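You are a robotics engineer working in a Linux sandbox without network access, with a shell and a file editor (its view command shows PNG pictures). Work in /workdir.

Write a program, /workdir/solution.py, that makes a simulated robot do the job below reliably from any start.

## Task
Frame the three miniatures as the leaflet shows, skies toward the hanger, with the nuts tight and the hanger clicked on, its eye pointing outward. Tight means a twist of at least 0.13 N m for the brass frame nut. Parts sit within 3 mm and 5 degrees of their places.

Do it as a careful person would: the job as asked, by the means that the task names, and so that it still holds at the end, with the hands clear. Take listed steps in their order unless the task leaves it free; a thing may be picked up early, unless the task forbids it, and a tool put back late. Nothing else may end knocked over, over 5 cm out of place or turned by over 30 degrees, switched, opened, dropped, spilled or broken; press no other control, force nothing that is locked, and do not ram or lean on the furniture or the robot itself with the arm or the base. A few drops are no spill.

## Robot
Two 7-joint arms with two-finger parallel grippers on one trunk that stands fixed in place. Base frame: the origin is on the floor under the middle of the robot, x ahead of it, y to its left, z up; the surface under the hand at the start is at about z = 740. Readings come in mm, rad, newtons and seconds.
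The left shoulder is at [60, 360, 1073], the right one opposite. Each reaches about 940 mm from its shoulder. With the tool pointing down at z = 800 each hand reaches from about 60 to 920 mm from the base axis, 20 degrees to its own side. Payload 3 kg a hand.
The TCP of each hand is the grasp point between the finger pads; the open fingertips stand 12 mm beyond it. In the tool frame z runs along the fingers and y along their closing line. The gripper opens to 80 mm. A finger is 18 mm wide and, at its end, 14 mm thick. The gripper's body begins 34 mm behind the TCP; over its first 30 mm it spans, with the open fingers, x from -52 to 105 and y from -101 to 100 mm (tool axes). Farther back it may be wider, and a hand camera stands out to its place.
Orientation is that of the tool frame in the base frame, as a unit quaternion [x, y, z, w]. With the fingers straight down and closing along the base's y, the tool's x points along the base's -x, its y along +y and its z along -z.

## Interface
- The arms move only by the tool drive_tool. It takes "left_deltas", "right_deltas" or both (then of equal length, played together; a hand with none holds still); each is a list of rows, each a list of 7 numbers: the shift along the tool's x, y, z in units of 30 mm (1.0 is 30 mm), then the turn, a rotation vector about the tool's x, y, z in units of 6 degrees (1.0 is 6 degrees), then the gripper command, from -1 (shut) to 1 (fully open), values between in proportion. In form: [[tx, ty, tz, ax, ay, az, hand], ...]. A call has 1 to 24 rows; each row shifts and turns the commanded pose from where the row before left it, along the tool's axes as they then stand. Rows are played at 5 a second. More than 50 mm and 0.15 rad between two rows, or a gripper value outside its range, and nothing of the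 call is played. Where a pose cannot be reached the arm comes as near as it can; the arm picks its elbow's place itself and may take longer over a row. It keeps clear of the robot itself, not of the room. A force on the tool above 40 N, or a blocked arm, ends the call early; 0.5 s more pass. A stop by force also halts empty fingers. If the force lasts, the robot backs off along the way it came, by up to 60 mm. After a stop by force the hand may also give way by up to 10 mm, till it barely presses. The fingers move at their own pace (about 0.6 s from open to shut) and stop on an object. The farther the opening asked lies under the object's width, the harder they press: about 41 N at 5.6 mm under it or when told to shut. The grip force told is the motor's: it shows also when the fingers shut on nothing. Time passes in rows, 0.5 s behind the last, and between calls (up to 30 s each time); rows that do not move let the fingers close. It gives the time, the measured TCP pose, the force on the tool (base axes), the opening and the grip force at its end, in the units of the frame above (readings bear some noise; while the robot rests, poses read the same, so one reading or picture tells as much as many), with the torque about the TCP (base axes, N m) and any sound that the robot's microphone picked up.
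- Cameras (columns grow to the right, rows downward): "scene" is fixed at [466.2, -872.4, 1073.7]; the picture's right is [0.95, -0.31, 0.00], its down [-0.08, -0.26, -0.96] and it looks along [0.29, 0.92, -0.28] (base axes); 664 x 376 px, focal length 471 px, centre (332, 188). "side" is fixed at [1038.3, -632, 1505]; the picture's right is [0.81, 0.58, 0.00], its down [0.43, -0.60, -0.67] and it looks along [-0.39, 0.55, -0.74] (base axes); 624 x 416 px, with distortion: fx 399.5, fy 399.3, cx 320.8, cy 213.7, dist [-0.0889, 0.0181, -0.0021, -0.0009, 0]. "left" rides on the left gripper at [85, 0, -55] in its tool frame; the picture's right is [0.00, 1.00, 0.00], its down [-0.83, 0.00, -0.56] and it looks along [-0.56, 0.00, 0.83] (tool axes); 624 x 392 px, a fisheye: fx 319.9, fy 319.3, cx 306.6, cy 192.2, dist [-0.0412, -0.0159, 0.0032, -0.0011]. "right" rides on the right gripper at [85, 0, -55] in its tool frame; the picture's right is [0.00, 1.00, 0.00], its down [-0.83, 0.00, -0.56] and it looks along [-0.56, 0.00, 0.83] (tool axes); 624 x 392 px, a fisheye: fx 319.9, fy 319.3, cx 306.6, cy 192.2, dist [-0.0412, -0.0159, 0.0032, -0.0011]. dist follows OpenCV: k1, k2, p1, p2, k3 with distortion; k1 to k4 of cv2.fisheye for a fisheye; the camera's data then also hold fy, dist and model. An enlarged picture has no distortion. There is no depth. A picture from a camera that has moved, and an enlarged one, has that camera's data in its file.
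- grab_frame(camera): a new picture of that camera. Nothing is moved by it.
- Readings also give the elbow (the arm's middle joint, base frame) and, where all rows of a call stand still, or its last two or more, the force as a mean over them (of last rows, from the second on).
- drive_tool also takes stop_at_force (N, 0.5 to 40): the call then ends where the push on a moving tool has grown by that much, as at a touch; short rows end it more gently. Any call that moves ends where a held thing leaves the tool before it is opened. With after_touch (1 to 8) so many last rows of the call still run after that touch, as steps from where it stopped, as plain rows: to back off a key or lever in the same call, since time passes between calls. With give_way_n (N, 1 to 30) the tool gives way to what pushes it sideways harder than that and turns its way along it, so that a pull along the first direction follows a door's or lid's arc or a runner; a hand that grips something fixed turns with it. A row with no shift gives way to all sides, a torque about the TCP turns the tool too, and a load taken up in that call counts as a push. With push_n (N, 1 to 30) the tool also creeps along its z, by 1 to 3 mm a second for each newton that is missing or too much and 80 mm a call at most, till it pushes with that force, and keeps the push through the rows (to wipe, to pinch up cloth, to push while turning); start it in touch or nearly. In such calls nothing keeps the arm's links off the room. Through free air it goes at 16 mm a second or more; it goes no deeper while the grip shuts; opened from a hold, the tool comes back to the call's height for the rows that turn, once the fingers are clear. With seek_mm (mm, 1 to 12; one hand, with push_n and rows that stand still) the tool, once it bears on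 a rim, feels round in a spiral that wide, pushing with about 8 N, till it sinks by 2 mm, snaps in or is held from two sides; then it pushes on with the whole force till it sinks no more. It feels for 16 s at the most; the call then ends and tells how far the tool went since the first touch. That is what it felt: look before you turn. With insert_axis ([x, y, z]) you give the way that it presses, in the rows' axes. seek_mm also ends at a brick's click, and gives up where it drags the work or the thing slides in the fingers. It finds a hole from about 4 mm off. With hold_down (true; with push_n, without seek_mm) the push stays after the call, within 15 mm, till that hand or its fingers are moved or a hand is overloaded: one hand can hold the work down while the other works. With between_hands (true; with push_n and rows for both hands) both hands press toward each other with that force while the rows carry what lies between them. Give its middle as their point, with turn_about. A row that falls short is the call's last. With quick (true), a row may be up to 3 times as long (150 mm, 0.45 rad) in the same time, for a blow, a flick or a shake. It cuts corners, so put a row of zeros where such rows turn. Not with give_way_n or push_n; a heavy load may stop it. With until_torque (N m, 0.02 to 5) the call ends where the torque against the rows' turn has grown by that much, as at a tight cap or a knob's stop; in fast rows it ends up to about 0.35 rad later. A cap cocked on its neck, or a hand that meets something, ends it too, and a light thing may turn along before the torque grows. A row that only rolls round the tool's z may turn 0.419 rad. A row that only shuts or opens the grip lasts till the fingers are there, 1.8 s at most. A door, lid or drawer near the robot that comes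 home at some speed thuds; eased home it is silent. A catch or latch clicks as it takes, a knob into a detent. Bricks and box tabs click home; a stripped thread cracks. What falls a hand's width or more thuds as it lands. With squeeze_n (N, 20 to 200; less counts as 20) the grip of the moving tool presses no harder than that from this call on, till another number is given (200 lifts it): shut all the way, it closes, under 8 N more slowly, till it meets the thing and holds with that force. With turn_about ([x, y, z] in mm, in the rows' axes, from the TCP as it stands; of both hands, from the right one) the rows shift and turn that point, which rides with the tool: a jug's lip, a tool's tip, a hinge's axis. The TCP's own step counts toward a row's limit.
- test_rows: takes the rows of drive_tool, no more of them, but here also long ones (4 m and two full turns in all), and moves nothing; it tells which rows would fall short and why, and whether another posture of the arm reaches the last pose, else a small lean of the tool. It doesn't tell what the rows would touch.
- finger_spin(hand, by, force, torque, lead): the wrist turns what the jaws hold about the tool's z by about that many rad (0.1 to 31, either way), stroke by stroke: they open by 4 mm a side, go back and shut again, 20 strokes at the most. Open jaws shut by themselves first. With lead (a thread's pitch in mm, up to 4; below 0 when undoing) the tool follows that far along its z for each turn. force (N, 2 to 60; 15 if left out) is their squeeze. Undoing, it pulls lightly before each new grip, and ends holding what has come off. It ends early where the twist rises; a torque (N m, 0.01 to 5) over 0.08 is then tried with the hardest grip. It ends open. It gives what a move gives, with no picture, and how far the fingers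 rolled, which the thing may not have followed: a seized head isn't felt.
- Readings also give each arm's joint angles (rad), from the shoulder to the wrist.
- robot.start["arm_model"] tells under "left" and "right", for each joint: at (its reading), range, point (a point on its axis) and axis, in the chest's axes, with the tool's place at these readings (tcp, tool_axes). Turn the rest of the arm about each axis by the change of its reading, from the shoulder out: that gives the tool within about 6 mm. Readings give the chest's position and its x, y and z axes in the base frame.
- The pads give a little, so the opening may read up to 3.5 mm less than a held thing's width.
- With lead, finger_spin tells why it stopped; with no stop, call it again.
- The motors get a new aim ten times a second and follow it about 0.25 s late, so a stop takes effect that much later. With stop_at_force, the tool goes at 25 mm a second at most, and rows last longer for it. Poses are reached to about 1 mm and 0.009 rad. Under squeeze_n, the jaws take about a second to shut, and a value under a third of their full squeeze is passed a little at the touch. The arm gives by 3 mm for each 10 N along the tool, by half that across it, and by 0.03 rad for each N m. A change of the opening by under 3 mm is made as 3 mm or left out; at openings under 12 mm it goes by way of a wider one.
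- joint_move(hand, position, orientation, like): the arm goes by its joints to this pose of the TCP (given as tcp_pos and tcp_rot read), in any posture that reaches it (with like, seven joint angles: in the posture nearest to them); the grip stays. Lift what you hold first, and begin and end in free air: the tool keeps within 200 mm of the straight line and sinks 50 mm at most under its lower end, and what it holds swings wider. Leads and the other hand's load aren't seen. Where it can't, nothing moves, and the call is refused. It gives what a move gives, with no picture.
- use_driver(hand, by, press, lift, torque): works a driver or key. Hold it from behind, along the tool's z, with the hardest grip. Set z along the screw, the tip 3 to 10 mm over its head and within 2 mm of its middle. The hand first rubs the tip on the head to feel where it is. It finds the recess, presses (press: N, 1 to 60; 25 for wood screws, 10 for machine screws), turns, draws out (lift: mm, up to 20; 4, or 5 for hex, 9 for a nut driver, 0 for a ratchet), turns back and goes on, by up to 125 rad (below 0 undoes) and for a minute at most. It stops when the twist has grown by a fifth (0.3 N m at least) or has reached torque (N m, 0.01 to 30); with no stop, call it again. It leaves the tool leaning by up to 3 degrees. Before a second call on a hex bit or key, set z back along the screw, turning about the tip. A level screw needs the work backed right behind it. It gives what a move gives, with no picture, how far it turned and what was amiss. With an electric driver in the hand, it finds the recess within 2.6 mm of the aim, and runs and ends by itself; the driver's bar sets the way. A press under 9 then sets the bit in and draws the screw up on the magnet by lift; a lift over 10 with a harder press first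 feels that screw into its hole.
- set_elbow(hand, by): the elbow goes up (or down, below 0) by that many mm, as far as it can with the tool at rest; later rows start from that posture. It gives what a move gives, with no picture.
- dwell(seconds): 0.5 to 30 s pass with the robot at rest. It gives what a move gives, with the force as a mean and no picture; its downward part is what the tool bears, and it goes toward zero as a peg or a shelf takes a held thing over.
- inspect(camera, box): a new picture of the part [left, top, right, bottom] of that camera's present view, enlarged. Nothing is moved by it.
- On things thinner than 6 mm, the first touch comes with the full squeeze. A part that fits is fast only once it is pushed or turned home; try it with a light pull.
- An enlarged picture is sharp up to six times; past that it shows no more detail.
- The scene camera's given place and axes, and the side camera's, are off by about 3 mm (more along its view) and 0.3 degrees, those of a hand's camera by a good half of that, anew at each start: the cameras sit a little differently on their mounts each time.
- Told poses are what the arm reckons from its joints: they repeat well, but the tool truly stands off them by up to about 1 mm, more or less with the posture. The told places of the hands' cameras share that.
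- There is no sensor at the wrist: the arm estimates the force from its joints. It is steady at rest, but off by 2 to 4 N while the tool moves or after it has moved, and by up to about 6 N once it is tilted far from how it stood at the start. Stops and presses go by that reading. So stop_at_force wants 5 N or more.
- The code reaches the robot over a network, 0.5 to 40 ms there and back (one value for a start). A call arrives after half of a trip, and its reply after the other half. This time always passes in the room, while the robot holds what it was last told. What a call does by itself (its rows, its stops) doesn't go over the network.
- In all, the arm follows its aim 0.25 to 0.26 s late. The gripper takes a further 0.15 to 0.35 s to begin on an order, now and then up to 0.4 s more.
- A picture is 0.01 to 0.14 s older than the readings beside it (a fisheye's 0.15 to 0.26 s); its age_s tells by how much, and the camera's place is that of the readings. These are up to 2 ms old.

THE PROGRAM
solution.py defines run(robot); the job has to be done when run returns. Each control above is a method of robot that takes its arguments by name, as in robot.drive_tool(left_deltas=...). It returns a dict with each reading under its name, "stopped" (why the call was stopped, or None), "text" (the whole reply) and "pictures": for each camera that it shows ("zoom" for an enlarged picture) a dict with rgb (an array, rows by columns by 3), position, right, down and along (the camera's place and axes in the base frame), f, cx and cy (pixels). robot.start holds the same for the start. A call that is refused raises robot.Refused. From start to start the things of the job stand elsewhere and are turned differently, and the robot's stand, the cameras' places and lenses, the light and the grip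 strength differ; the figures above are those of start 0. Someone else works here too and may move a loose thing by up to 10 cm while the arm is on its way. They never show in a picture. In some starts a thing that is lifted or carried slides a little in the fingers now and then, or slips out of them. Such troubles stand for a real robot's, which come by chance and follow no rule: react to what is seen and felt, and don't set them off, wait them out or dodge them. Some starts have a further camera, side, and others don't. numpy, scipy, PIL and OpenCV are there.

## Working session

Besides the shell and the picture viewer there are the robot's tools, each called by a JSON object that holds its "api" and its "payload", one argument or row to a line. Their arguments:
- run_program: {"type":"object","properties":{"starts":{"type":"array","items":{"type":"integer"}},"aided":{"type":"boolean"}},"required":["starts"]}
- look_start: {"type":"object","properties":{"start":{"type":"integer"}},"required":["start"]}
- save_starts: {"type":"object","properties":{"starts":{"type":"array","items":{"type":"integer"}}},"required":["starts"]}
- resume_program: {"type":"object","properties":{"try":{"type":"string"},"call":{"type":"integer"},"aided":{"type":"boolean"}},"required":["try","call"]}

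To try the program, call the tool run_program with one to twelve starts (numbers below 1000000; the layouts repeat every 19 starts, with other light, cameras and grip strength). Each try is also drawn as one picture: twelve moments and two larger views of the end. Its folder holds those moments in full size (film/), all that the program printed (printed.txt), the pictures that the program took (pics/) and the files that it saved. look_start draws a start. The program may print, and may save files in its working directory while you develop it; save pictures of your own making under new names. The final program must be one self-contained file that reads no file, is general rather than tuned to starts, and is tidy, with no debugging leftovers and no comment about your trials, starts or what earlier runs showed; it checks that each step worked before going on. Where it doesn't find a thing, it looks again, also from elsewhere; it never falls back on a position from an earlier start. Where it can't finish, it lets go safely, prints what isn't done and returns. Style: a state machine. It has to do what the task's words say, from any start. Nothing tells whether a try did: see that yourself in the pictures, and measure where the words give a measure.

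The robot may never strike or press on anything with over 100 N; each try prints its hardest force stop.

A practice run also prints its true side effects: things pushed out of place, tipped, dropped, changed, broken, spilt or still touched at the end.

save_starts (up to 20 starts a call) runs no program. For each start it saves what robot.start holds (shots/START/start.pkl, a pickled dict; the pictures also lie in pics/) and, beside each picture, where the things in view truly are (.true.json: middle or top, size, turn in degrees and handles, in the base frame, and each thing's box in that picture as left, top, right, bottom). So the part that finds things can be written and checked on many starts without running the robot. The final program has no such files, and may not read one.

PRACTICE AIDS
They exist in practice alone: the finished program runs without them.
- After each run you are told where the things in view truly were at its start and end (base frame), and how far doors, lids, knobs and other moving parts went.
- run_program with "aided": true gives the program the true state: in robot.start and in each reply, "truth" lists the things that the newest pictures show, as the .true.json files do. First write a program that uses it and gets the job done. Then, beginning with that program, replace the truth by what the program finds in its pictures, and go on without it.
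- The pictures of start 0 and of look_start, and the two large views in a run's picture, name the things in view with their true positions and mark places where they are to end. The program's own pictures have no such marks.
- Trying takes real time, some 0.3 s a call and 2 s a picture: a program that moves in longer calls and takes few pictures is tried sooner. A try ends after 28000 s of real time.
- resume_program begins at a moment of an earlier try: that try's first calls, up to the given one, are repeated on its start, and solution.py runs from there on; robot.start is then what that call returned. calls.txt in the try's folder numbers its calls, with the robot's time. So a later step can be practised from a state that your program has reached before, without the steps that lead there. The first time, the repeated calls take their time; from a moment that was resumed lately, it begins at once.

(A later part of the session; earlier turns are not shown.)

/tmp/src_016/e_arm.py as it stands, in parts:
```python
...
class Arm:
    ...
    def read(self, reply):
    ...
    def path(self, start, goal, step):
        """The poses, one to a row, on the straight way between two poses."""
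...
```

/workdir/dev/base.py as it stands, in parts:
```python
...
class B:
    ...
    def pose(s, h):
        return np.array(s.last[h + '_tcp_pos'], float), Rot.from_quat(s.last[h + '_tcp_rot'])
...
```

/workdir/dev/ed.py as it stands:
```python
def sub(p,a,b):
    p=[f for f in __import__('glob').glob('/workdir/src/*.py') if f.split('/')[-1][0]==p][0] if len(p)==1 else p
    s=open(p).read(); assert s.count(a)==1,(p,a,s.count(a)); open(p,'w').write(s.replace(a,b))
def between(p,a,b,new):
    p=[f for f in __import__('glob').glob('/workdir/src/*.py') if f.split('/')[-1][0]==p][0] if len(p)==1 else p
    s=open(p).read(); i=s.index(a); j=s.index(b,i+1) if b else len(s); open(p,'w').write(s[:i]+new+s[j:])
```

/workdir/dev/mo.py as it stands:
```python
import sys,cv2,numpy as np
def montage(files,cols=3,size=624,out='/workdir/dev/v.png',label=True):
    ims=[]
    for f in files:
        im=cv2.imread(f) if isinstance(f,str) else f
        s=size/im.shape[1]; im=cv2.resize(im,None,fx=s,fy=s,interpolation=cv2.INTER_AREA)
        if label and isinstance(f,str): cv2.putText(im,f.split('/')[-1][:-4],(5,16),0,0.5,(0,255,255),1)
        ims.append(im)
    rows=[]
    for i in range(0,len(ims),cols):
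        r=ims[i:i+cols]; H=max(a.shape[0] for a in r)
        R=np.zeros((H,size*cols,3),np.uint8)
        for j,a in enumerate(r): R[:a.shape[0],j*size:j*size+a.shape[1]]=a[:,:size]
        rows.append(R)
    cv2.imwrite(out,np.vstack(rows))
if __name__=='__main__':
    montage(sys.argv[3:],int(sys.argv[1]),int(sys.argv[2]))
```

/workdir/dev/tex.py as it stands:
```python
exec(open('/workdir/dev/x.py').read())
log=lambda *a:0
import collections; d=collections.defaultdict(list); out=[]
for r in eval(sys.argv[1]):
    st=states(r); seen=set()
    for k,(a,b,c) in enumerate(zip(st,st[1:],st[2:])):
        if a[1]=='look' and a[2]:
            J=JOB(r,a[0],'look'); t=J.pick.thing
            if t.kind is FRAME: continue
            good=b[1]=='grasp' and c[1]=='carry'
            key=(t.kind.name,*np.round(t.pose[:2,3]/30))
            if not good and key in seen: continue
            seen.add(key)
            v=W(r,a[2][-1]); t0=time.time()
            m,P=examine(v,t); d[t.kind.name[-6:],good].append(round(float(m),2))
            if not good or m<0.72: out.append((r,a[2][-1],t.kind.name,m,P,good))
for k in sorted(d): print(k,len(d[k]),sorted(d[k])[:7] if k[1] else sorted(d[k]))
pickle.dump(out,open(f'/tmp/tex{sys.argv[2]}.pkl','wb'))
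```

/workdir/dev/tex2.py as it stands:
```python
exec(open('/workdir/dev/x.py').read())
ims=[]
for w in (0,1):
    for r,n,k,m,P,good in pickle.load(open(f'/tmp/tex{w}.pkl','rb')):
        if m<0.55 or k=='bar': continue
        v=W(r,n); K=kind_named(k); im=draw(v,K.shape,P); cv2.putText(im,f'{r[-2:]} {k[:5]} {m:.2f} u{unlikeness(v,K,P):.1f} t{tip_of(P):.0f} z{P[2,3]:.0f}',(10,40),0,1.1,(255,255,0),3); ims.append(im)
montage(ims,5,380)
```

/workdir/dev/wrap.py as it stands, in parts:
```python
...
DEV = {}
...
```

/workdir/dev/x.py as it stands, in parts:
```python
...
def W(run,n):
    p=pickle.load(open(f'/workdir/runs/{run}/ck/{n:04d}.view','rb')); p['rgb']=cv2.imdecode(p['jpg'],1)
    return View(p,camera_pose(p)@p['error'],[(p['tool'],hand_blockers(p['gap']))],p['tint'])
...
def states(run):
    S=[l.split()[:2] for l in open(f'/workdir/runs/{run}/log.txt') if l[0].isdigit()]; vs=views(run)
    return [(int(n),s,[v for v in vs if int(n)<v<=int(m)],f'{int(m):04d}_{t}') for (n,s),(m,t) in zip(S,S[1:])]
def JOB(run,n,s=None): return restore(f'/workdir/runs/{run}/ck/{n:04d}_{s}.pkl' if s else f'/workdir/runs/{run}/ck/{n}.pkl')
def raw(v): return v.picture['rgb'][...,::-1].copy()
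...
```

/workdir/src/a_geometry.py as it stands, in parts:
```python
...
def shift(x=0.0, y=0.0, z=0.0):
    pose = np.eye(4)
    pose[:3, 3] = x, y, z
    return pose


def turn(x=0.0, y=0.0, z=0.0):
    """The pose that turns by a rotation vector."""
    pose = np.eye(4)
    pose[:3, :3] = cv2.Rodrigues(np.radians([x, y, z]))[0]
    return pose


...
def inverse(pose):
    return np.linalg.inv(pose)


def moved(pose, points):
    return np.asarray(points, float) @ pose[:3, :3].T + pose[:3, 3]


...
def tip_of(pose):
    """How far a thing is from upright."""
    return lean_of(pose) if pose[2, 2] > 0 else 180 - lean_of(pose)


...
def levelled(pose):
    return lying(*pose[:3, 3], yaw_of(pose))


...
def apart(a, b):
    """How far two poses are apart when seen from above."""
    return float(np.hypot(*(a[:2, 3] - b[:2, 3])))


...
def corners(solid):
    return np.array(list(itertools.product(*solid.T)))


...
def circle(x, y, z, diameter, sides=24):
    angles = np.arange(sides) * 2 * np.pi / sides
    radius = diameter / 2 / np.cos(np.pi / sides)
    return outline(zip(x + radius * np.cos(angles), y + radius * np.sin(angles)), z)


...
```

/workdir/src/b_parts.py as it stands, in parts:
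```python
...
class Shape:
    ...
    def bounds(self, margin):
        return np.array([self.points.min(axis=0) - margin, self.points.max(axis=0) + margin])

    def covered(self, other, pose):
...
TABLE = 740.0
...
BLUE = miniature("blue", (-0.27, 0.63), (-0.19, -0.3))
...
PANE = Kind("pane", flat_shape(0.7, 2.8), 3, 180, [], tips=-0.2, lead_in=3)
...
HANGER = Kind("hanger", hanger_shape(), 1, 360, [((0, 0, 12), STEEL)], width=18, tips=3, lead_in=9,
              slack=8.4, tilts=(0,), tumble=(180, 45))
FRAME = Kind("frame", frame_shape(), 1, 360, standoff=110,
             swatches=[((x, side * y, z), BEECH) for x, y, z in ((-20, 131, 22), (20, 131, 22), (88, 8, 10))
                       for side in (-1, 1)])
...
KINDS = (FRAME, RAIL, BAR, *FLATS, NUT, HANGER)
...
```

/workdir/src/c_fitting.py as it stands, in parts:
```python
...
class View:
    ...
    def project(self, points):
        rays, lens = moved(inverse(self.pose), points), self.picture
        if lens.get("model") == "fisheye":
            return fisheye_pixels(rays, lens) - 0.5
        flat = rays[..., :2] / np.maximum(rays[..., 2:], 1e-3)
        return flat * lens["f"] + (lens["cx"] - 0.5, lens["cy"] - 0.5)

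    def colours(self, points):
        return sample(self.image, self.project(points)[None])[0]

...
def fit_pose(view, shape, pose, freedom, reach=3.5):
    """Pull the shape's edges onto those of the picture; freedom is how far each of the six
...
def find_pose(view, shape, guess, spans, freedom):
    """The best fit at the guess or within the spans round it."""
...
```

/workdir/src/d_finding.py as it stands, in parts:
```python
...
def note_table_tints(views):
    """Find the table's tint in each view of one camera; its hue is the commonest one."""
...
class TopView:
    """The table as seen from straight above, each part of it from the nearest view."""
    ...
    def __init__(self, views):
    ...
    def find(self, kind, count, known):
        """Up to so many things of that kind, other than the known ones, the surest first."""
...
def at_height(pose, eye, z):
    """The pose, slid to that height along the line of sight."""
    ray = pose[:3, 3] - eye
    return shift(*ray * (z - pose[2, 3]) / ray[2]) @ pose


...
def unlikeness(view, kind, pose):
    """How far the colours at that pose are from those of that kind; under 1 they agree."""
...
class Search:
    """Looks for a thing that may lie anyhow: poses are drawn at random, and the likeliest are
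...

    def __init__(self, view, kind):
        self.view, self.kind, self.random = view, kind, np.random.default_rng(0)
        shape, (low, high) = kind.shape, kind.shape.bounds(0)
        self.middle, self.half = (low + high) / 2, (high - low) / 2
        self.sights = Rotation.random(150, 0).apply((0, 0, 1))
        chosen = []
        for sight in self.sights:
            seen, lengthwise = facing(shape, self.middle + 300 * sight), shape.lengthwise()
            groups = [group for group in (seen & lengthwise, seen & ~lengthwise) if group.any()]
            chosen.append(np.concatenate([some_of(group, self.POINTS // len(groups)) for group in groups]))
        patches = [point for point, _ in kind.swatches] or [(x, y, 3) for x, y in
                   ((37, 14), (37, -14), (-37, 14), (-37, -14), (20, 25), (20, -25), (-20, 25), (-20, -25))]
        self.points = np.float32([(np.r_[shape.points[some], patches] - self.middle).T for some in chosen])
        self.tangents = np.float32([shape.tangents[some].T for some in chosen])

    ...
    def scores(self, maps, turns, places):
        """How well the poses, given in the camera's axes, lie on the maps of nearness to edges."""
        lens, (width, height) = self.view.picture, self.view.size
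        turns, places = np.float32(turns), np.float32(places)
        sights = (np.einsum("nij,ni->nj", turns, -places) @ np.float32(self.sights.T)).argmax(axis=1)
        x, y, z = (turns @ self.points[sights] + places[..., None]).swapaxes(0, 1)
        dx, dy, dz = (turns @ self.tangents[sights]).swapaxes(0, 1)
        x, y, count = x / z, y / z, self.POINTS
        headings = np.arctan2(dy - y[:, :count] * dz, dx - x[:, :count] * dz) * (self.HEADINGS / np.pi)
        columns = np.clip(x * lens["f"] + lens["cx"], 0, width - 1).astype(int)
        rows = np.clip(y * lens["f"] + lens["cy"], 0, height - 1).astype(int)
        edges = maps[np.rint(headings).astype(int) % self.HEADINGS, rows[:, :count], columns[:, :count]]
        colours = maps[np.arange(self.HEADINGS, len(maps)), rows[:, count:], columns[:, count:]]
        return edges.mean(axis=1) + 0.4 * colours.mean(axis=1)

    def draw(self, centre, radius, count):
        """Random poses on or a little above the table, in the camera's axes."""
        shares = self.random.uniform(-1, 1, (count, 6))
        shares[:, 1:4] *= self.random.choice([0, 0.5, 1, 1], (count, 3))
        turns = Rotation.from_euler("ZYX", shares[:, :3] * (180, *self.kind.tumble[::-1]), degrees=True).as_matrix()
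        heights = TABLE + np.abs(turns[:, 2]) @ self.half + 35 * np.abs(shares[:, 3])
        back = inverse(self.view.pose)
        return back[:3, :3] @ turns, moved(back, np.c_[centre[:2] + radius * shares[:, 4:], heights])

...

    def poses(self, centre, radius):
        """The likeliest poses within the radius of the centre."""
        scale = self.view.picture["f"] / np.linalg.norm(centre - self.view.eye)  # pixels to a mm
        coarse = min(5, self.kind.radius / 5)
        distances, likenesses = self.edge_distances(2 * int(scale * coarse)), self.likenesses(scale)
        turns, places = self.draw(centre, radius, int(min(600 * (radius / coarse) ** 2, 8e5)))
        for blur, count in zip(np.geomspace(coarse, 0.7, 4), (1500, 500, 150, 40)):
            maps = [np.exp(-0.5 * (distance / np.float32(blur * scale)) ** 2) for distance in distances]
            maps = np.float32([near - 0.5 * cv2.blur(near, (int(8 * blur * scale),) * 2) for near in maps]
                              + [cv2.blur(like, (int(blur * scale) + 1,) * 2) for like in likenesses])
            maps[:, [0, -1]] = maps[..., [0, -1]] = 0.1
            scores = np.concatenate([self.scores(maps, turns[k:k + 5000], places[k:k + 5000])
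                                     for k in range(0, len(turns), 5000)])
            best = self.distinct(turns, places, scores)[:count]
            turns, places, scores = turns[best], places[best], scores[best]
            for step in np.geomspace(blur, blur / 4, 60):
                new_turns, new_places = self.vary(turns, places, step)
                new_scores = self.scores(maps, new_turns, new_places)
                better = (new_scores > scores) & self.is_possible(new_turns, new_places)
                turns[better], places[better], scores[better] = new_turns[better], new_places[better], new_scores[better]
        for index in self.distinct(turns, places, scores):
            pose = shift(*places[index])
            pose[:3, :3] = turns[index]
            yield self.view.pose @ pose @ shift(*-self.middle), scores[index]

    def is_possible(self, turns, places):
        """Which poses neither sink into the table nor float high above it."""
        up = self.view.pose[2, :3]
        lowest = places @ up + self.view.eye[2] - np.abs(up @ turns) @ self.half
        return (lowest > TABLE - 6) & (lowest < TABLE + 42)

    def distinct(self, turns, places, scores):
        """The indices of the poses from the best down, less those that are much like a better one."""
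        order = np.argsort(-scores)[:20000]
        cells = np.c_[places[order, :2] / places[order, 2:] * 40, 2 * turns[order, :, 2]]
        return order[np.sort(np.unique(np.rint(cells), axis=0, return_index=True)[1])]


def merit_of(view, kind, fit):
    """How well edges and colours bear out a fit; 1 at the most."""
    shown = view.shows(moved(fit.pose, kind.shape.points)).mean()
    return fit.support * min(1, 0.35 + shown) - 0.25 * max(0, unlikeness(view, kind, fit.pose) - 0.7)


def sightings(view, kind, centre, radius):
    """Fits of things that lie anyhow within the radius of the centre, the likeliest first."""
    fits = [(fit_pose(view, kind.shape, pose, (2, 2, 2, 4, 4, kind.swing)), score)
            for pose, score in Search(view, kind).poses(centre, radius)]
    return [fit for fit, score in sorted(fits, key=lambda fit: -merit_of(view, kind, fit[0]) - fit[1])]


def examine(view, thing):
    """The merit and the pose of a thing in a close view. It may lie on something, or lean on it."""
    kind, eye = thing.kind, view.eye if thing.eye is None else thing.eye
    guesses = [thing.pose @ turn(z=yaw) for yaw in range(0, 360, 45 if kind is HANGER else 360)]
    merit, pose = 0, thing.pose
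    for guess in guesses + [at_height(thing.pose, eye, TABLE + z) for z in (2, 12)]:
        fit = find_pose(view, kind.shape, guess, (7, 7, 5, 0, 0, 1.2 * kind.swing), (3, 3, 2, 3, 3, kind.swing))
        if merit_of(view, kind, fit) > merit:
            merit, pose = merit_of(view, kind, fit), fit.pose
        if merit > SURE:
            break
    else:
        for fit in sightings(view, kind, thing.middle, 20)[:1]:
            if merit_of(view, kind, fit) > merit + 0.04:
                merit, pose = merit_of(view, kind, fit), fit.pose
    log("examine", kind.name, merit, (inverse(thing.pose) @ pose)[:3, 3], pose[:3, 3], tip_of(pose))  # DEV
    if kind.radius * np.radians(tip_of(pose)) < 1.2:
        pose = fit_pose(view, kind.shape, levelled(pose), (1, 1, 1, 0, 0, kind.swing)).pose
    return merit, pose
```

View /workdir/dev/v.png

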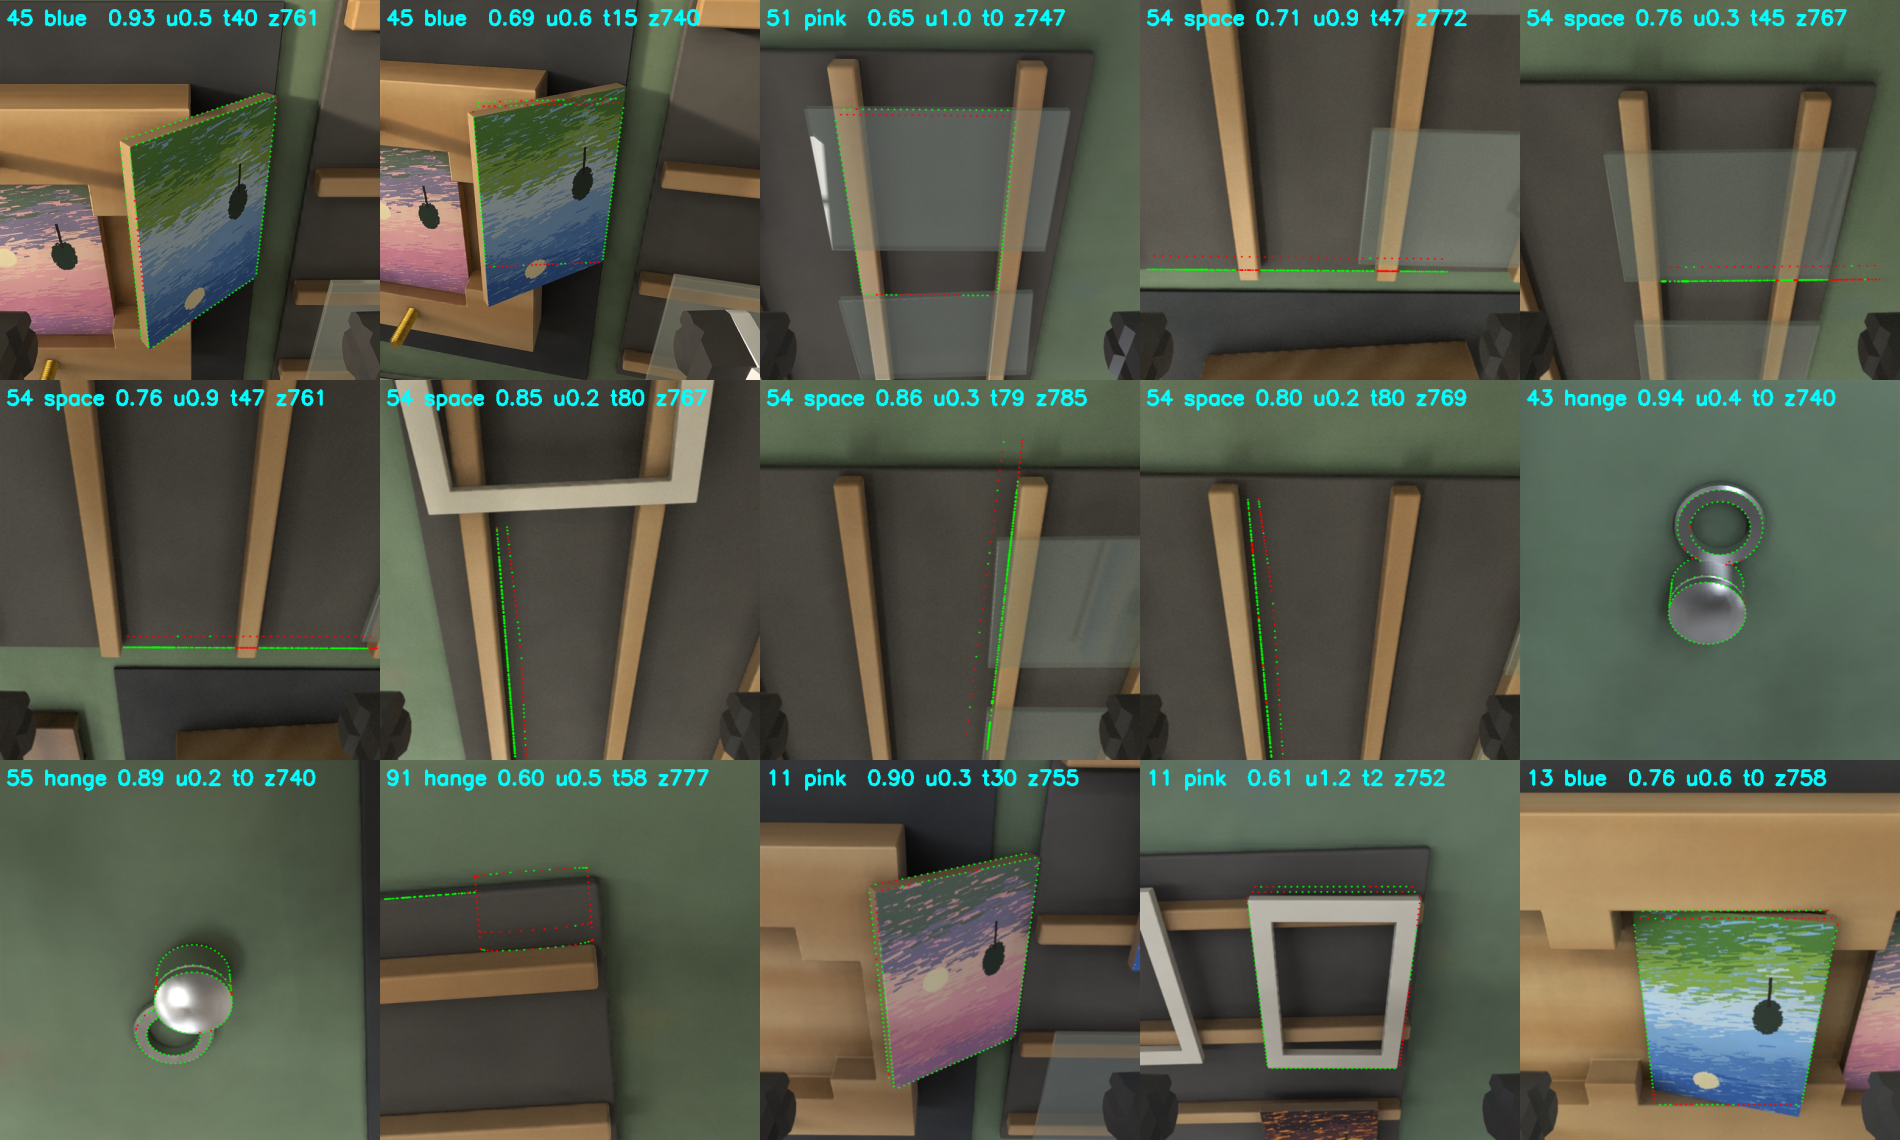

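```bash
cd /workdir && export OMP_NUM_THREADS=1 && cat > /tmp/e.py <<'E'
exec(open('dev/ed.py').read())
between('d','    def is_possible(','    def distinct(','''    def is_possible(self, turns, places):
        """Which poses neither sink into the table, nor float high above it, nor are seen edge on."""
        up, faces = self.view.pose[2, :3], self.half.min() / self.half
        lowest = places @ up + self.view.eye[2] - np.abs(up @ turns) @ self.half
        area = np.abs(np.einsum("nij,ni->nj", turns, places)) @ faces / np.linalg.norm(places, axis=1)
        return (lowest > TABLE - 6) & (lowest < TABLE + 42) & (area > 0.45)

''')
sub('d','''better = (new_scores > scores) & self.is_possible(new_turns, new_places)
                turns[better], places[better], scores[better] = new_turns[better], new_places[better], new_scores[better]''',
'''better = new_scores > scores
                turns[better], places[better] = new_turns[better], new_places[better]
                scores[better] = new_scores[better]''')
sub('d','return edges.mean(axis=1) + 0.4 * colours.mean(axis=1)','return (edges.mean(axis=1) + 0.4 * colours.mean(axis=1)) * self.is_possible(turns, places)')
sub('d','int(min(600 * (radius / coarse) ** 2, 8e5))','int(np.clip(600 * (radius / coarse) ** 2, 8e4, 8e5))')
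sub('d','thing.middle, 20)','thing.middle, 25)')
E
python3 /tmp/e.py; sed -i "s/            if not good and key in seen: continue/            if (not good and key in seen) or (good and len(sys.argv)>3): continue/" dev/tex.py
(timeout 560 python3 dev/tex.py "[f'016_start{s}' for s in (38,45,51,39,41)]" 0 1 > /tmp/o0 2>&1 &  timeout 560 python3 dev/tex.py "[f'016_start{s}' for s in (54,43,55,91)]+['017_start11','017_start13']" 1 1 > /tmp/o1 2>&1; wait); cat /tmp/o0 /tmp/o1; python3 dev/tex2.py
```

```text
/workdir/src/d_finding.py:269: RuntimeWarning: invalid value encountered in divide
  up, faces = self.view.pose[2, :3], self.half.min() / self.half
('bar', False) 12 [0.33, 0.41, 0.48, 0.48, 0.49, 0.54, 0.54, 0.78, 0.8, 0.81, 0.86, 0.87]
('iature', False) 4 [0.54, 0.65, 0.72, 0.73]
('rail', False) 1 [0.41]
('hanger', False) 3 [0.38, 0.89, 0.94]
('iature', False) 4 [0.59, 0.63, 0.76, 0.9]
('spacer', False) 6 [0.44, 0.48, 0.49, 0.53, 0.53, 0.56]
```

View /workdir/dev/v.png

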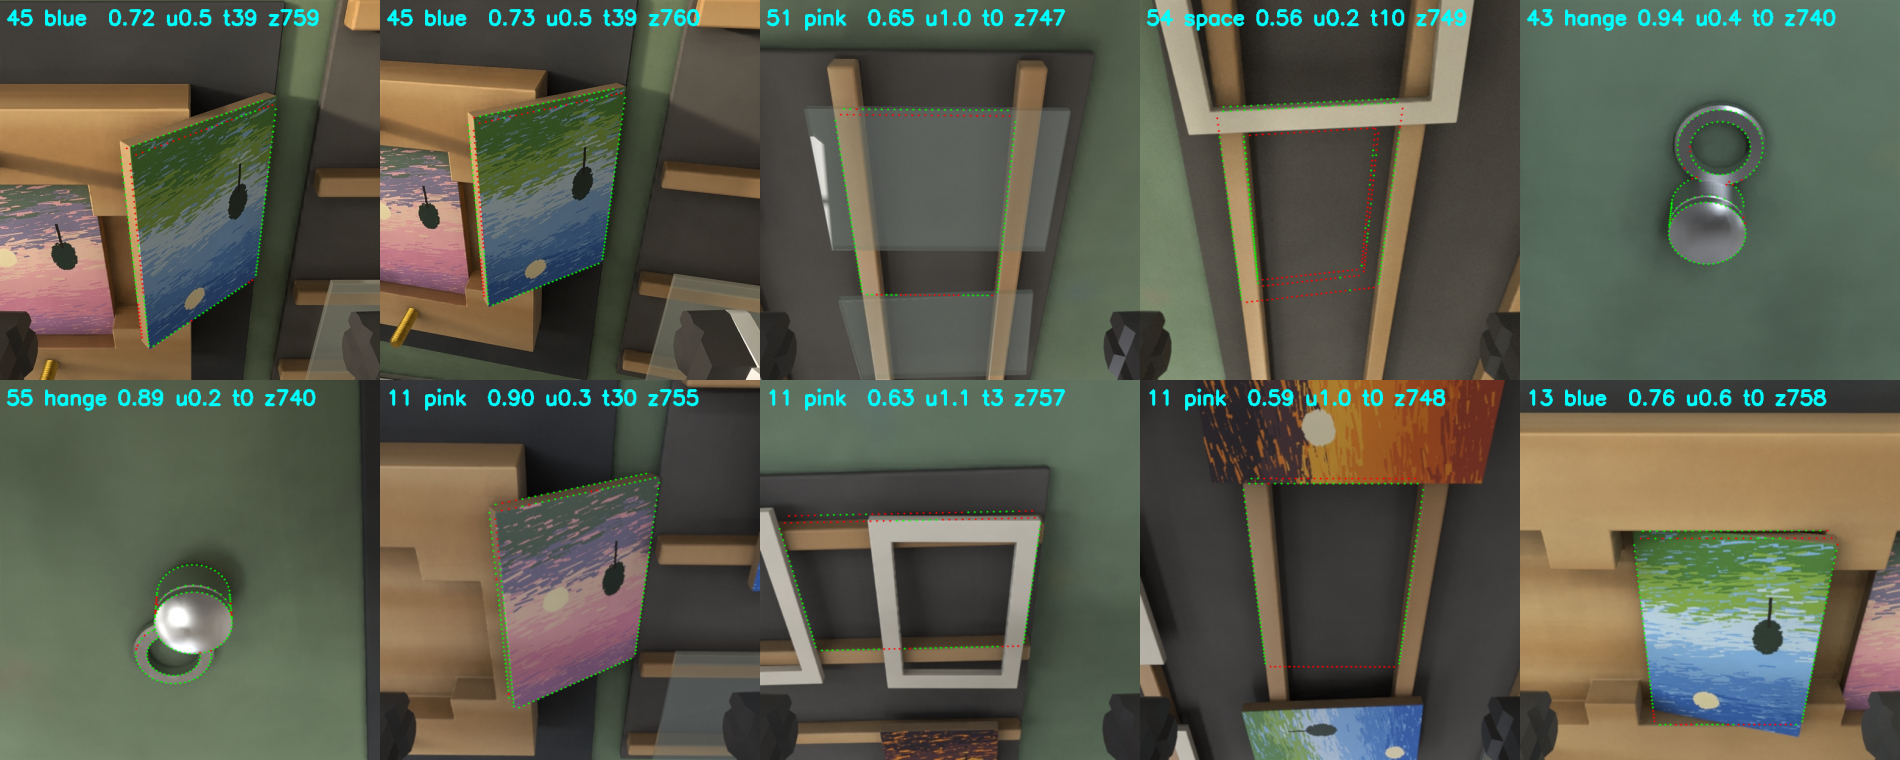

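```bash
cd /workdir && export OMP_NUM_THREADS=1 && cat > /tmp/e.py <<'E'
exec(open('dev/ed.py').read())
sub('b','''        return np.array([self.points.min(axis=0) - margin, self.points.max(axis=0) + margin])
''','''        points = np.r_[self.points, np.reshape(self.solids, (-1, 3))]
        return np.array([points.min(axis=0) - margin, points.max(axis=0) + margin])
''')
between('d','def examine(','','''def examine(view, thing):
    """The merit and the pose of a thing in a close view. It may lie on something, or lean on it."""
    kind, eye = thing.kind, view.eye if thing.eye is None else thing.eye

    def guesses():
        spans = (7, 7, 5, 0, 0, 1.2 * kind.swing)
        yield from ((thing.pose @ turn(z=yaw), spans) for yaw in range(0, 360, 45 if kind is HANGER else 360))
        yield from ((at_height(thing.pose, eye, TABLE + z), spans) for z in (2, 12))
        yield from ((fit.pose, (2, 2, 5, 0, 0, 0)) for fit in sightings(view, kind, thing.middle, 25)[:6])

    merit, pose = 0, thing.pose
    for guess, spans in guesses():
        fit = find_pose(view, kind.shape, guess, spans, (3, 3, 2, 3, 3, kind.swing))
        if merit_of(view, kind, fit) > merit + 0.03:
            merit, pose = merit_of(view, kind, fit), fit.pose
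        if merit > SURE:
            break
    log("examine", kind.name, merit, (inverse(thing.pose) @ pose)[:3, 3], pose[:3, 3], tip_of(pose))  # DEV
    if kind.radius * np.radians(tip_of(pose)) < 1.2:
        pose = fit_pose(view, kind.shape, levelled(pose), (1, 1, 1, 0, 0, kind.swing)).pose
    return merit, pose
''')
E
python3 /tmp/e.py; sed -i "s/v=W(r,a\[2\]\[-1\]); t0=time.time()/v=W(r,a[2][-1]); v.blockers+=[(x.pose,np.add(x.kind.shape.solids,[[1],[-1]])) for x in [J.scene.frame]]/" dev/tex.py
(timeout 560 python3 dev/tex.py "[f'016_start{s}' for s in (38,45,51,39,41)]" 0 1 > /tmp/o0 2>&1 &  timeout 560 python3 dev/tex.py "[f'016_start{s}' for s in (54,43,55,91)]+['017_start11','017_start13']" 1 1 > /tmp/o1 2>&1; wait); cat /tmp/o0 /tmp/o1; python3 dev/tex2.py
```

```text
('bar', False) 12 [0.41, 0.41, 0.47, 0.51, 0.52, 0.63, 0.66, 0.78, 0.86, 0.86, 0.87, 0.88]
('iature', False) 4 [0.65, 0.69, 0.91, 0.95]
('rail', False) 1 [0.55]
('hanger', False) 3 [0.39, 0.89, 0.94]
('iature', False) 4 [0.67, 0.71, 0.82, 0.9]
('spacer', False) 6 [0.46, 0.48, 0.52, 0.53, 0.53, 0.55]
```

View /workdir/dev/v.png

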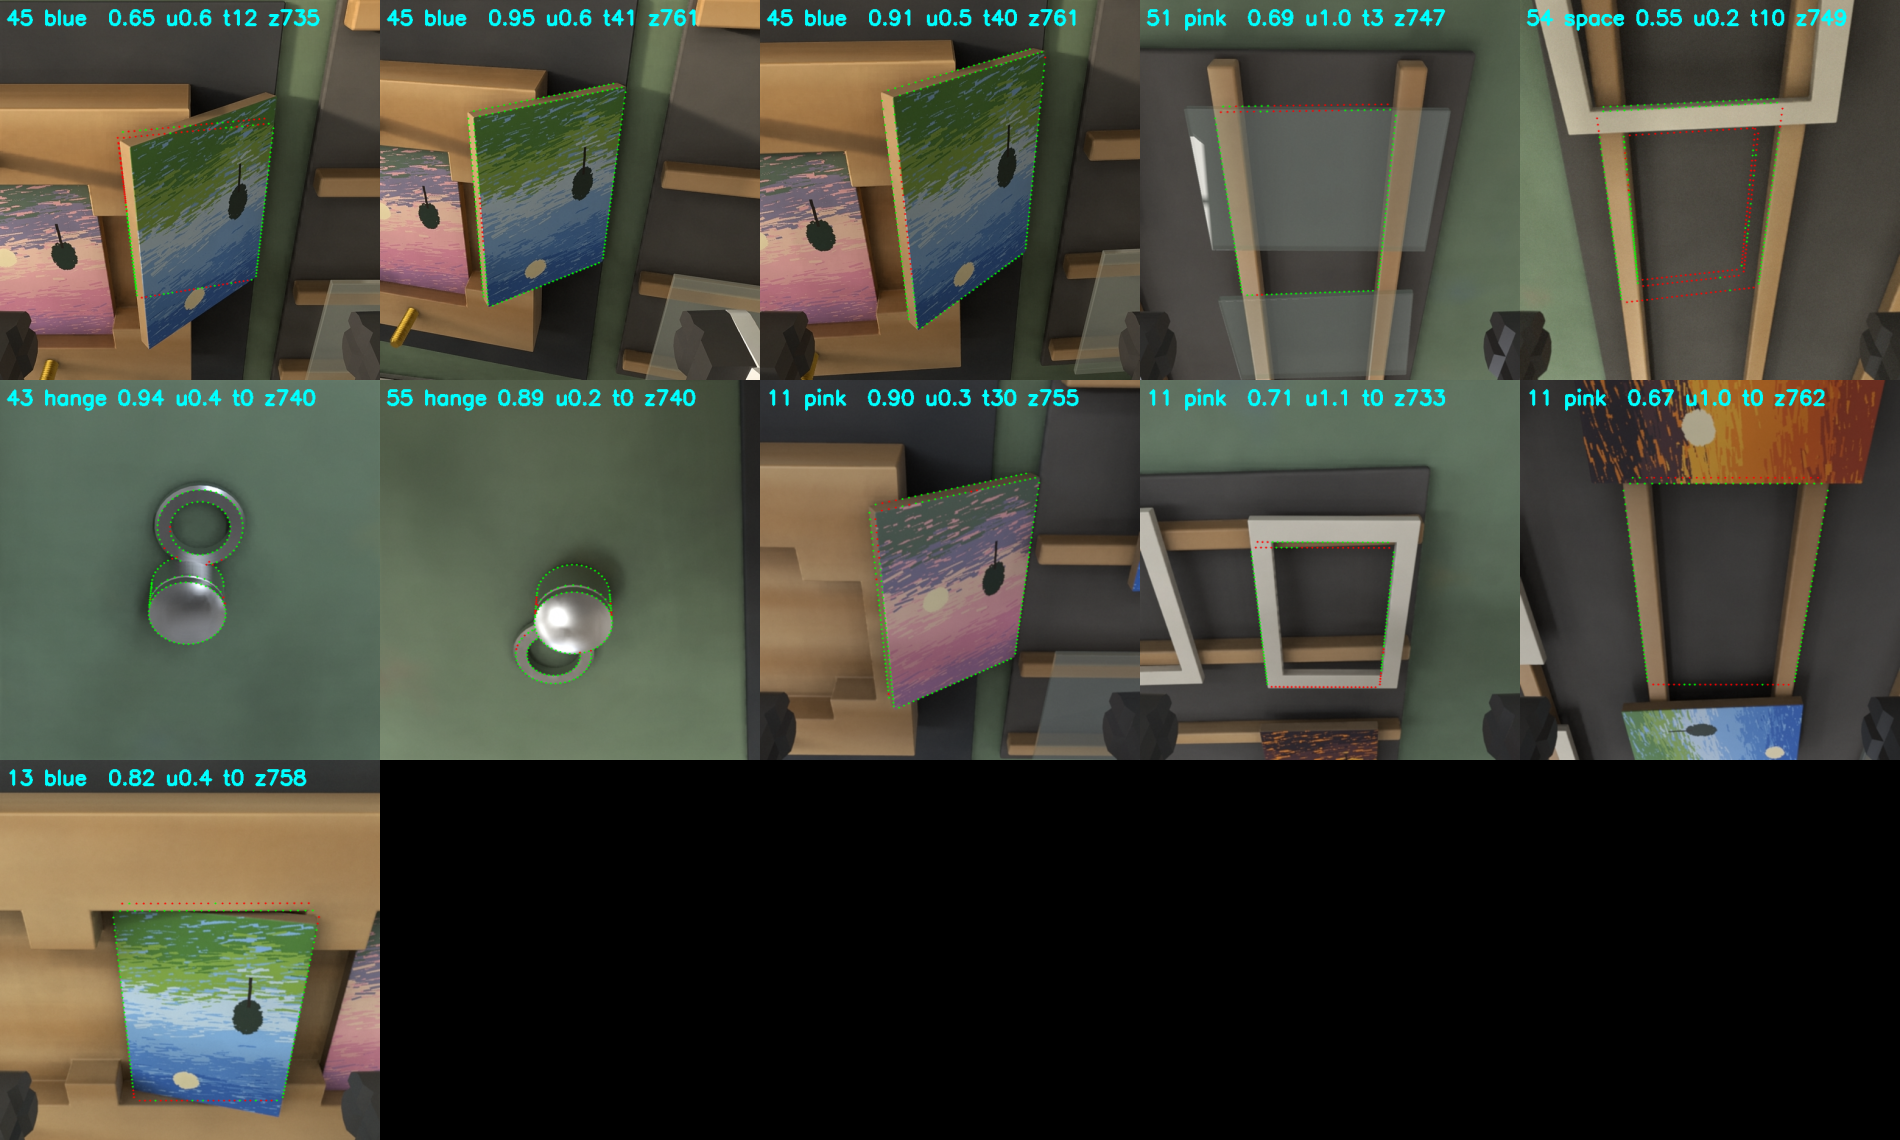

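```bash
cd /workdir && export OMP_NUM_THREADS=1 && cat > /tmp/a.py <<'E'
exec(open('/workdir/dev/x.py').read())
A=pickle.load(open('/tmp/tex0.pkl','rb'))+pickle.load(open('/tmp/tex1.pkl','rb'))
b=[a for a in A if a[2].startswith('blue')]
for r,n,k,m,P,g in (b[0],b[-1]):
    v=W(r,n); K=BLUE
    if r.endswith('45'): T=find_pose(v,K.shape,[a for a in b if a[3]>.9][0][4],(3,3,3,0,0,2),(3,3,2,3,3,3))
    else: T=max((find_pose(v,K.shape,P@turn(x=x),(5,5,5,0,0,3),(3,3,2,3,3,3)) for x in (-12,12)),key=lambda f:f.support)
    print(r,T.support,merit_of(v,K,T),T.pose[:3,3],tip_of(T.pose))
    S=Search(v,K); C=inverse(v.pose)@T.pose@shift(*S.middle); sc=S.scores; last=[None]
    def spy(maps,turns,places):
        last[0]=maps; return sc(maps,turns,places)
    S.scores=spy; di=S.distinct
    def dspy(turns,places,scores):
        o=di(turns,places,scores); t=sc(last[0],C[None,:3,:3],C[None,:3,3])[0]
        cs=corners(np.array([-S.half,S.half])); e=np.linalg.norm(np.einsum('nij,kj->nki',turns[o],cs)+places[o,None]-moved(C,cs),axis=2).max(1)
        print('true',round(float(t),2),'top',scores[o[[0,5,min(len(o)-1,39),min(len(o)-1,499)]]],'n',len(o),'nearest',[(int(i),round(float(e[i]))) for i in np.argsort(e[:1500])[:3]]); return o
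    S.distinct=dspy; t0=time.time(); list(S.poses(P[:3,3],25)); print(time.time()-t0)
E
python3 /tmp/a.py
```

```text
016_start45 0.9254510921177588 0.9254510921177588 [751.9  190.55 761.1 ] 40.48112733654834
true 0.88 top [0.89 0.86 0.82 0.65] n 2430 nearest [(10, 8), (207, 12), (46, 13)]
true 0.93 top [0.92 0.9  0.84 0.59] n 744 nearest [(10, 8), (26, 14), (21, 14)]
true 0.96 top [0.92 0.86 0.78 0.44] n 389 nearest [(1, 5), (49, 13), (48, 15)]
true 1.02 top [0.9  0.8  0.72 0.56] n 135 nearest [(1, 7), (46, 15), (77, 16)]
true 1.02 top [0.93 0.84 0.72 0.72] n 36 nearest [(1, 8), (31, 17), (5, 19)]
6.131263971328735
017_start13 0.7793792483432556 0.7793792483432556 [624.57 204.15 758.58] 12.659944438423441
true 0.94 top [0.92 0.9  0.84 0.66] n 2586 nearest [(5, 9), (2, 11), (212, 11)]
true 0.97 top [0.99 0.91 0.84 0.59] n 663 nearest [(6, 6), (0, 7), (2, 7)]
true 0.95 top [0.97 0.89 0.78 0.45] n 367 nearest [(0, 7), (1, 9), (2, 10)]
true 0.94 top [0.97 0.85 0.71 0.55] n 128 nearest [(0, 6), (2, 7), (3, 12)]
true 0.94 top [0.97 0.83 0.71 0.71] n 39 nearest [(0, 7), (2, 12), (1, 13)]
7.426681041717529
```

```bash
cd /workdir && export OMP_NUM_THREADS=1 && cat > /tmp/e.py <<'E'
exec(open('dev/ed.py').read())
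sub('d','''    def __init__(self, view, kind):
        self.view, self.kind, self.random = view, kind, np.random.default_rng(0)
''','''    def __init__(self, view, kind, centre, radius):
        self.view, self.kind, self.centre, self.radius = view, kind, centre, radius
        self.random = np.random.default_rng(0)
''')
sub('d','def draw(self, centre, radius, count):','def draw(self, count):')
sub('d','np.c_[centre[:2] + radius * shares[:, 4:], heights]','np.c_[self.centre[:2] + self.radius * shares[:, 4:], heights]')
sub('d','def poses(self, centre, radius):','def poses(self):')
sub('d','"""The likeliest poses within the radius of the centre."""','"""The likeliest poses within the radius of the centre, with their scores."""')
sub('d','np.linalg.norm(centre - self.view.eye)','np.linalg.norm(self.centre - self.view.eye)')
sub('d','self.draw(centre, radius, int(np.clip(600 * (radius / coarse) ** 2, 8e4, 8e5)))','self.draw(int(np.clip(600 * (self.radius / coarse) ** 2, 8e4, 8e5)))')
sub('d','''        cells = np.c_[places[order, :2] / places[order, 2:] * 40, 2 * turns[order, :, 2]]
''','''        cells = np.c_[20 * places[order, :2] / places[order, 2:], turns[order, :, 2]] * 21 / np.sqrt(self.radius)
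''')
sub('d','Search(view, kind).poses(centre, radius)','Search(view, kind, centre, radius).poses()')
E
python3 /tmp/e.py; sed -i 's/Search(v,K)/Search(v,K,P[:3,3],25)/; s/S.poses(P\[:3,3\],25)/S.poses()/' /tmp/a.py; python3 /tmp/a.py
(timeout 560 python3 dev/tex.py "[f'016_start{s}' for s in (38,45,51,39,41)]" 2 1 > /tmp/o0 2>&1 &  timeout 560 python3 dev/tex.py "[f'016_start{s}' for s in (54,43,55,91)]+['017_start11','017_start13']" 3 1 > /tmp/o1 2>&1; wait); cat /tmp/o0 /tmp/o1; python3 -c "
import pickle,numpy as np
for w in (2,3):
  for a in pickle.load(open(f'/tmp/tex{w}.pkl','rb')):
    if a[2][:4]=='blue': print(a[0],round(a[3],2),np.degrees(np.arccos(a[4][2,2])).round())"
```

```text
016_start45 0.9254510921177588 0.9254510921177588 [751.9  190.55 761.1 ] 40.48112733654834
true 0.88 top [0.89 0.87 0.83 0.74] n 10301 nearest [(13, 8), (476, 9), (1249, 11)]
true 0.93 top [0.94 0.92 0.89 0.77] n 944 nearest [(2, 5), (74, 6), (21, 6)]
true 0.96 top [0.93 0.91 0.85 0.62] n 366 nearest [(1, 1), (64, 4), (15, 5)]
true 1.02 top [0.99 0.89 0.78 0.64] n 127 nearest [(0, 2), (1, 3), (6, 6)]
true 1.02 top [1.01 0.9  0.79 0.79] n 35 nearest [(0, 0), (1, 6), (6, 8)]
7.886127710342407
017_start13 0.7793792483432556 0.7793792483432556 [624.57 204.15 758.58] 12.659944438423441
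true 0.94 top [0.92 0.9  0.85 0.77] n 9996 nearest [(390, 6), (11, 7), (6, 9)]
true 0.97 top [0.99 0.97 0.9  0.76] n 809 nearest [(9, 4), (13, 4), (23, 5)]
true 0.95 top [0.97 0.94 0.82 0.65] n 312 nearest [(5, 3), (3, 3), (6, 4)]
true 0.94 top [0.96 0.91 0.77 0.62] n 124 nearest [(4, 3), (6, 4), (5, 4)]
true 0.94 top [0.98 0.95 0.77 0.77] n 39 nearest [(3, 2), (1, 2), (9, 4)]
6.227616786956787
('bar', False) 12 [0.41, 0.44, 0.48, 0.55, 0.55, 0.57, 0.72, 0.78, 0.86, 0.86, 0.87, 0.88]
('iature', False) 4 [0.69, 0.91, 0.93, 0.95]
('rail', False) 1 [0.51]
('hanger', False) 3 [0.6, 0.89, 0.94]
('iature', False) 4 [0.66, 0.71, 0.85, 0.9]
('spacer', False) 6 [0.47, 0.48, 0.49, 0.53, 0.53, 0.55]
016_start45 0.93 40.0
016_start45 0.95 41.0
016_start45 0.91 40.0
017_start13 0.85 13.0
```

```bash
cd /workdir && export OMP_NUM_THREADS=1 && cat > dev/tsv.py <<'E'
exec(open('/workdir/dev/x.py').read())
import collections; T=collections.defaultdict(list); F=collections.defaultdict(list)
runs=[os.path.basename(d) for d in sorted(glob.glob('/workdir/runs/01[67]_*'))][int(sys.argv[1])::2]
for r in runs:
    st=[s for s in states(r) if s[1]=='survey'][0]; vs=[W(r,n) for n in st[2]]; note_table_tints(vs[:4]); note_table_tints(vs[4:])
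    top=TopView(vs); old=JOB(r,st[3]).scene; loose=[]
    for k in KINDS:
        got=top.find(k,k.count+1,loose) if k is not FRAME else top.find(k,1,[])
        for i,t in enumerate(got):
            ok=any(o.kind is k and apart(o.pose,t.pose)<20 for o in [old.frame]+old.loose)
            (T if ok else F)[k.name].append(round(float(t.merit),2))
            if not ok and i<k.count: print(r,'differs',k.name,t.pose[:3,3],round(t.merit,2))
        if len(got)<k.count: print(r,'lacks',k.name)
        if k is not FRAME: loose+=got[:k.count]
for k in KINDS: print(k.name[:6],'T',sorted(T[k.name])[:4],np.median(T[k.name]),'F',sorted(F[k.name])[-5:])
E
(timeout 570 python3 dev/tsv.py 0 > /tmp/o0 2>&1 &  timeout 570 python3 dev/tsv.py 1 > /tmp/o1 2>&1; wait); cat /tmp/o0 /tmp/o1
```

```text
frame T [0.79, 0.82, 0.83, 0.85] 0.93 F []
rail T [0.79, 0.89, 0.89, 0.92] 1.01 F [0.33, 0.34, 0.34, 0.36, 0.39]
bar T [0.67, 0.69, 0.76, 0.76] 0.93 F [0.19, 0.19, 0.39]
pink m T [0.82, 0.86, 0.96, 0.96] 0.97 F [0.48, 0.49, 0.49, 0.51, 0.64]
blue m T [0.9, 0.94, 0.94, 0.95] 0.96 F [0.28, 0.3]
orange T [0.7, 0.71, 0.72, 0.74] 0.76 F [0.27, 0.27, 0.29, 0.35, 0.38]
spacer T [0.99, 0.99, 0.99, 0.99] 1.04 F [0.75, 0.76, 0.77, 0.78, 0.81]
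pane T [0.68, 0.72, 0.73, 0.75] 0.84 F [0.44, 0.45, 0.47, 0.56, 0.63]
nut T [0.85, 0.9, 0.9, 0.9] 1.03 F [0.33, 0.35, 0.35, 0.35, 0.38]
hanger T [0.6, 0.62, 0.63, 0.66] 0.66 F [0.45, 0.47, 0.51, 0.51, 0.52]
016_start55 differs pane [631.21 204.45 745.01] 0.67
016_start91 differs hanger [ 654.74 -225.28  741.78] 0.55
017_start13 differs pane [576.55 409.55 757.8 ] 0.73
frame T [0.88, 0.88, 0.9, 0.92] 0.94 F []
rail T [0.87, 0.88, 0.94, 0.95] 1.03 F [0.3, 0.34, 0.36, 0.37, 0.37]
bar T [0.64, 0.73, 0.76, 0.77] 0.925 F [0.17]
pink m T [0.86, 0.86, 0.87, 0.96] 0.97 F [0.51, 0.52, 0.53, 0.6, 0.6]
blue m T [0.7, 0.89, 0.91, 0.95] 0.96 F [0.22]
orange T [0.39, 0.72, 0.72, 0.76] 0.78 F [0.2, 0.2, 0.24, 0.33, 0.38]
spacer T [0.9, 0.96, 0.97, 0.98] 0.99 F [0.68, 0.72, 0.74, 0.77, 0.78]
pane T [0.69, 0.7, 0.71, 0.76] 0.82 F [0.52, 0.6, 0.67, 0.73, 0.74]
nut T [0.83, 0.89, 0.91, 0.91] 1.0 F [0.25, 0.3, 0.33, 0.34, 0.44]
hanger T [0.43, 0.57, 0.59, 0.59] 0.65 F [0.49, 0.49, 0.53, 0.54, 0.55]
```

```bash
cd /workdir && export OMP_NUM_THREADS=1 && cat > /tmp/a.py <<'E'
exec(open('/workdir/dev/x.py').read())
ims=[]
for r,k in (('016_start55',PANE),('017_start13',PANE),('016_start91',HANGER)):
    st=[s for s in states(r) if s[1]=='survey'][0]; vs=[W(r,n) for n in st[2]]; note_table_tints(vs[:4]); note_table_tints(vs[4:])
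    top=TopView(vs)
    for t in top.find(k,5,[]):
        v=[v for v in vs if v.eye is t.eye][0]; c=v.project(t.middle).astype(int); im=cv2.resize(raw(v),None,fx=3,fy=3)
        for p in v.project(moved(t.pose,k.shape.points[::4])): cv2.circle(im,tuple(np.round(p*3+1).astype(int).tolist()),1,(255,0,255),-1)
        im=cv2.getRectSubPix(im,(380,380),(float(c[0]*3),float(c[1]*3))); cv2.putText(im,f'{t.merit:.2f} u{unlikeness(v,k,t.pose):.2f} z{t.pose[2,3]:.0f}',(10,30),0,.9,(255,255,0),2); ims.append(im)
montage(ims,5,380)
E
python3 /tmp/a.py
```

```text
(no output)
```

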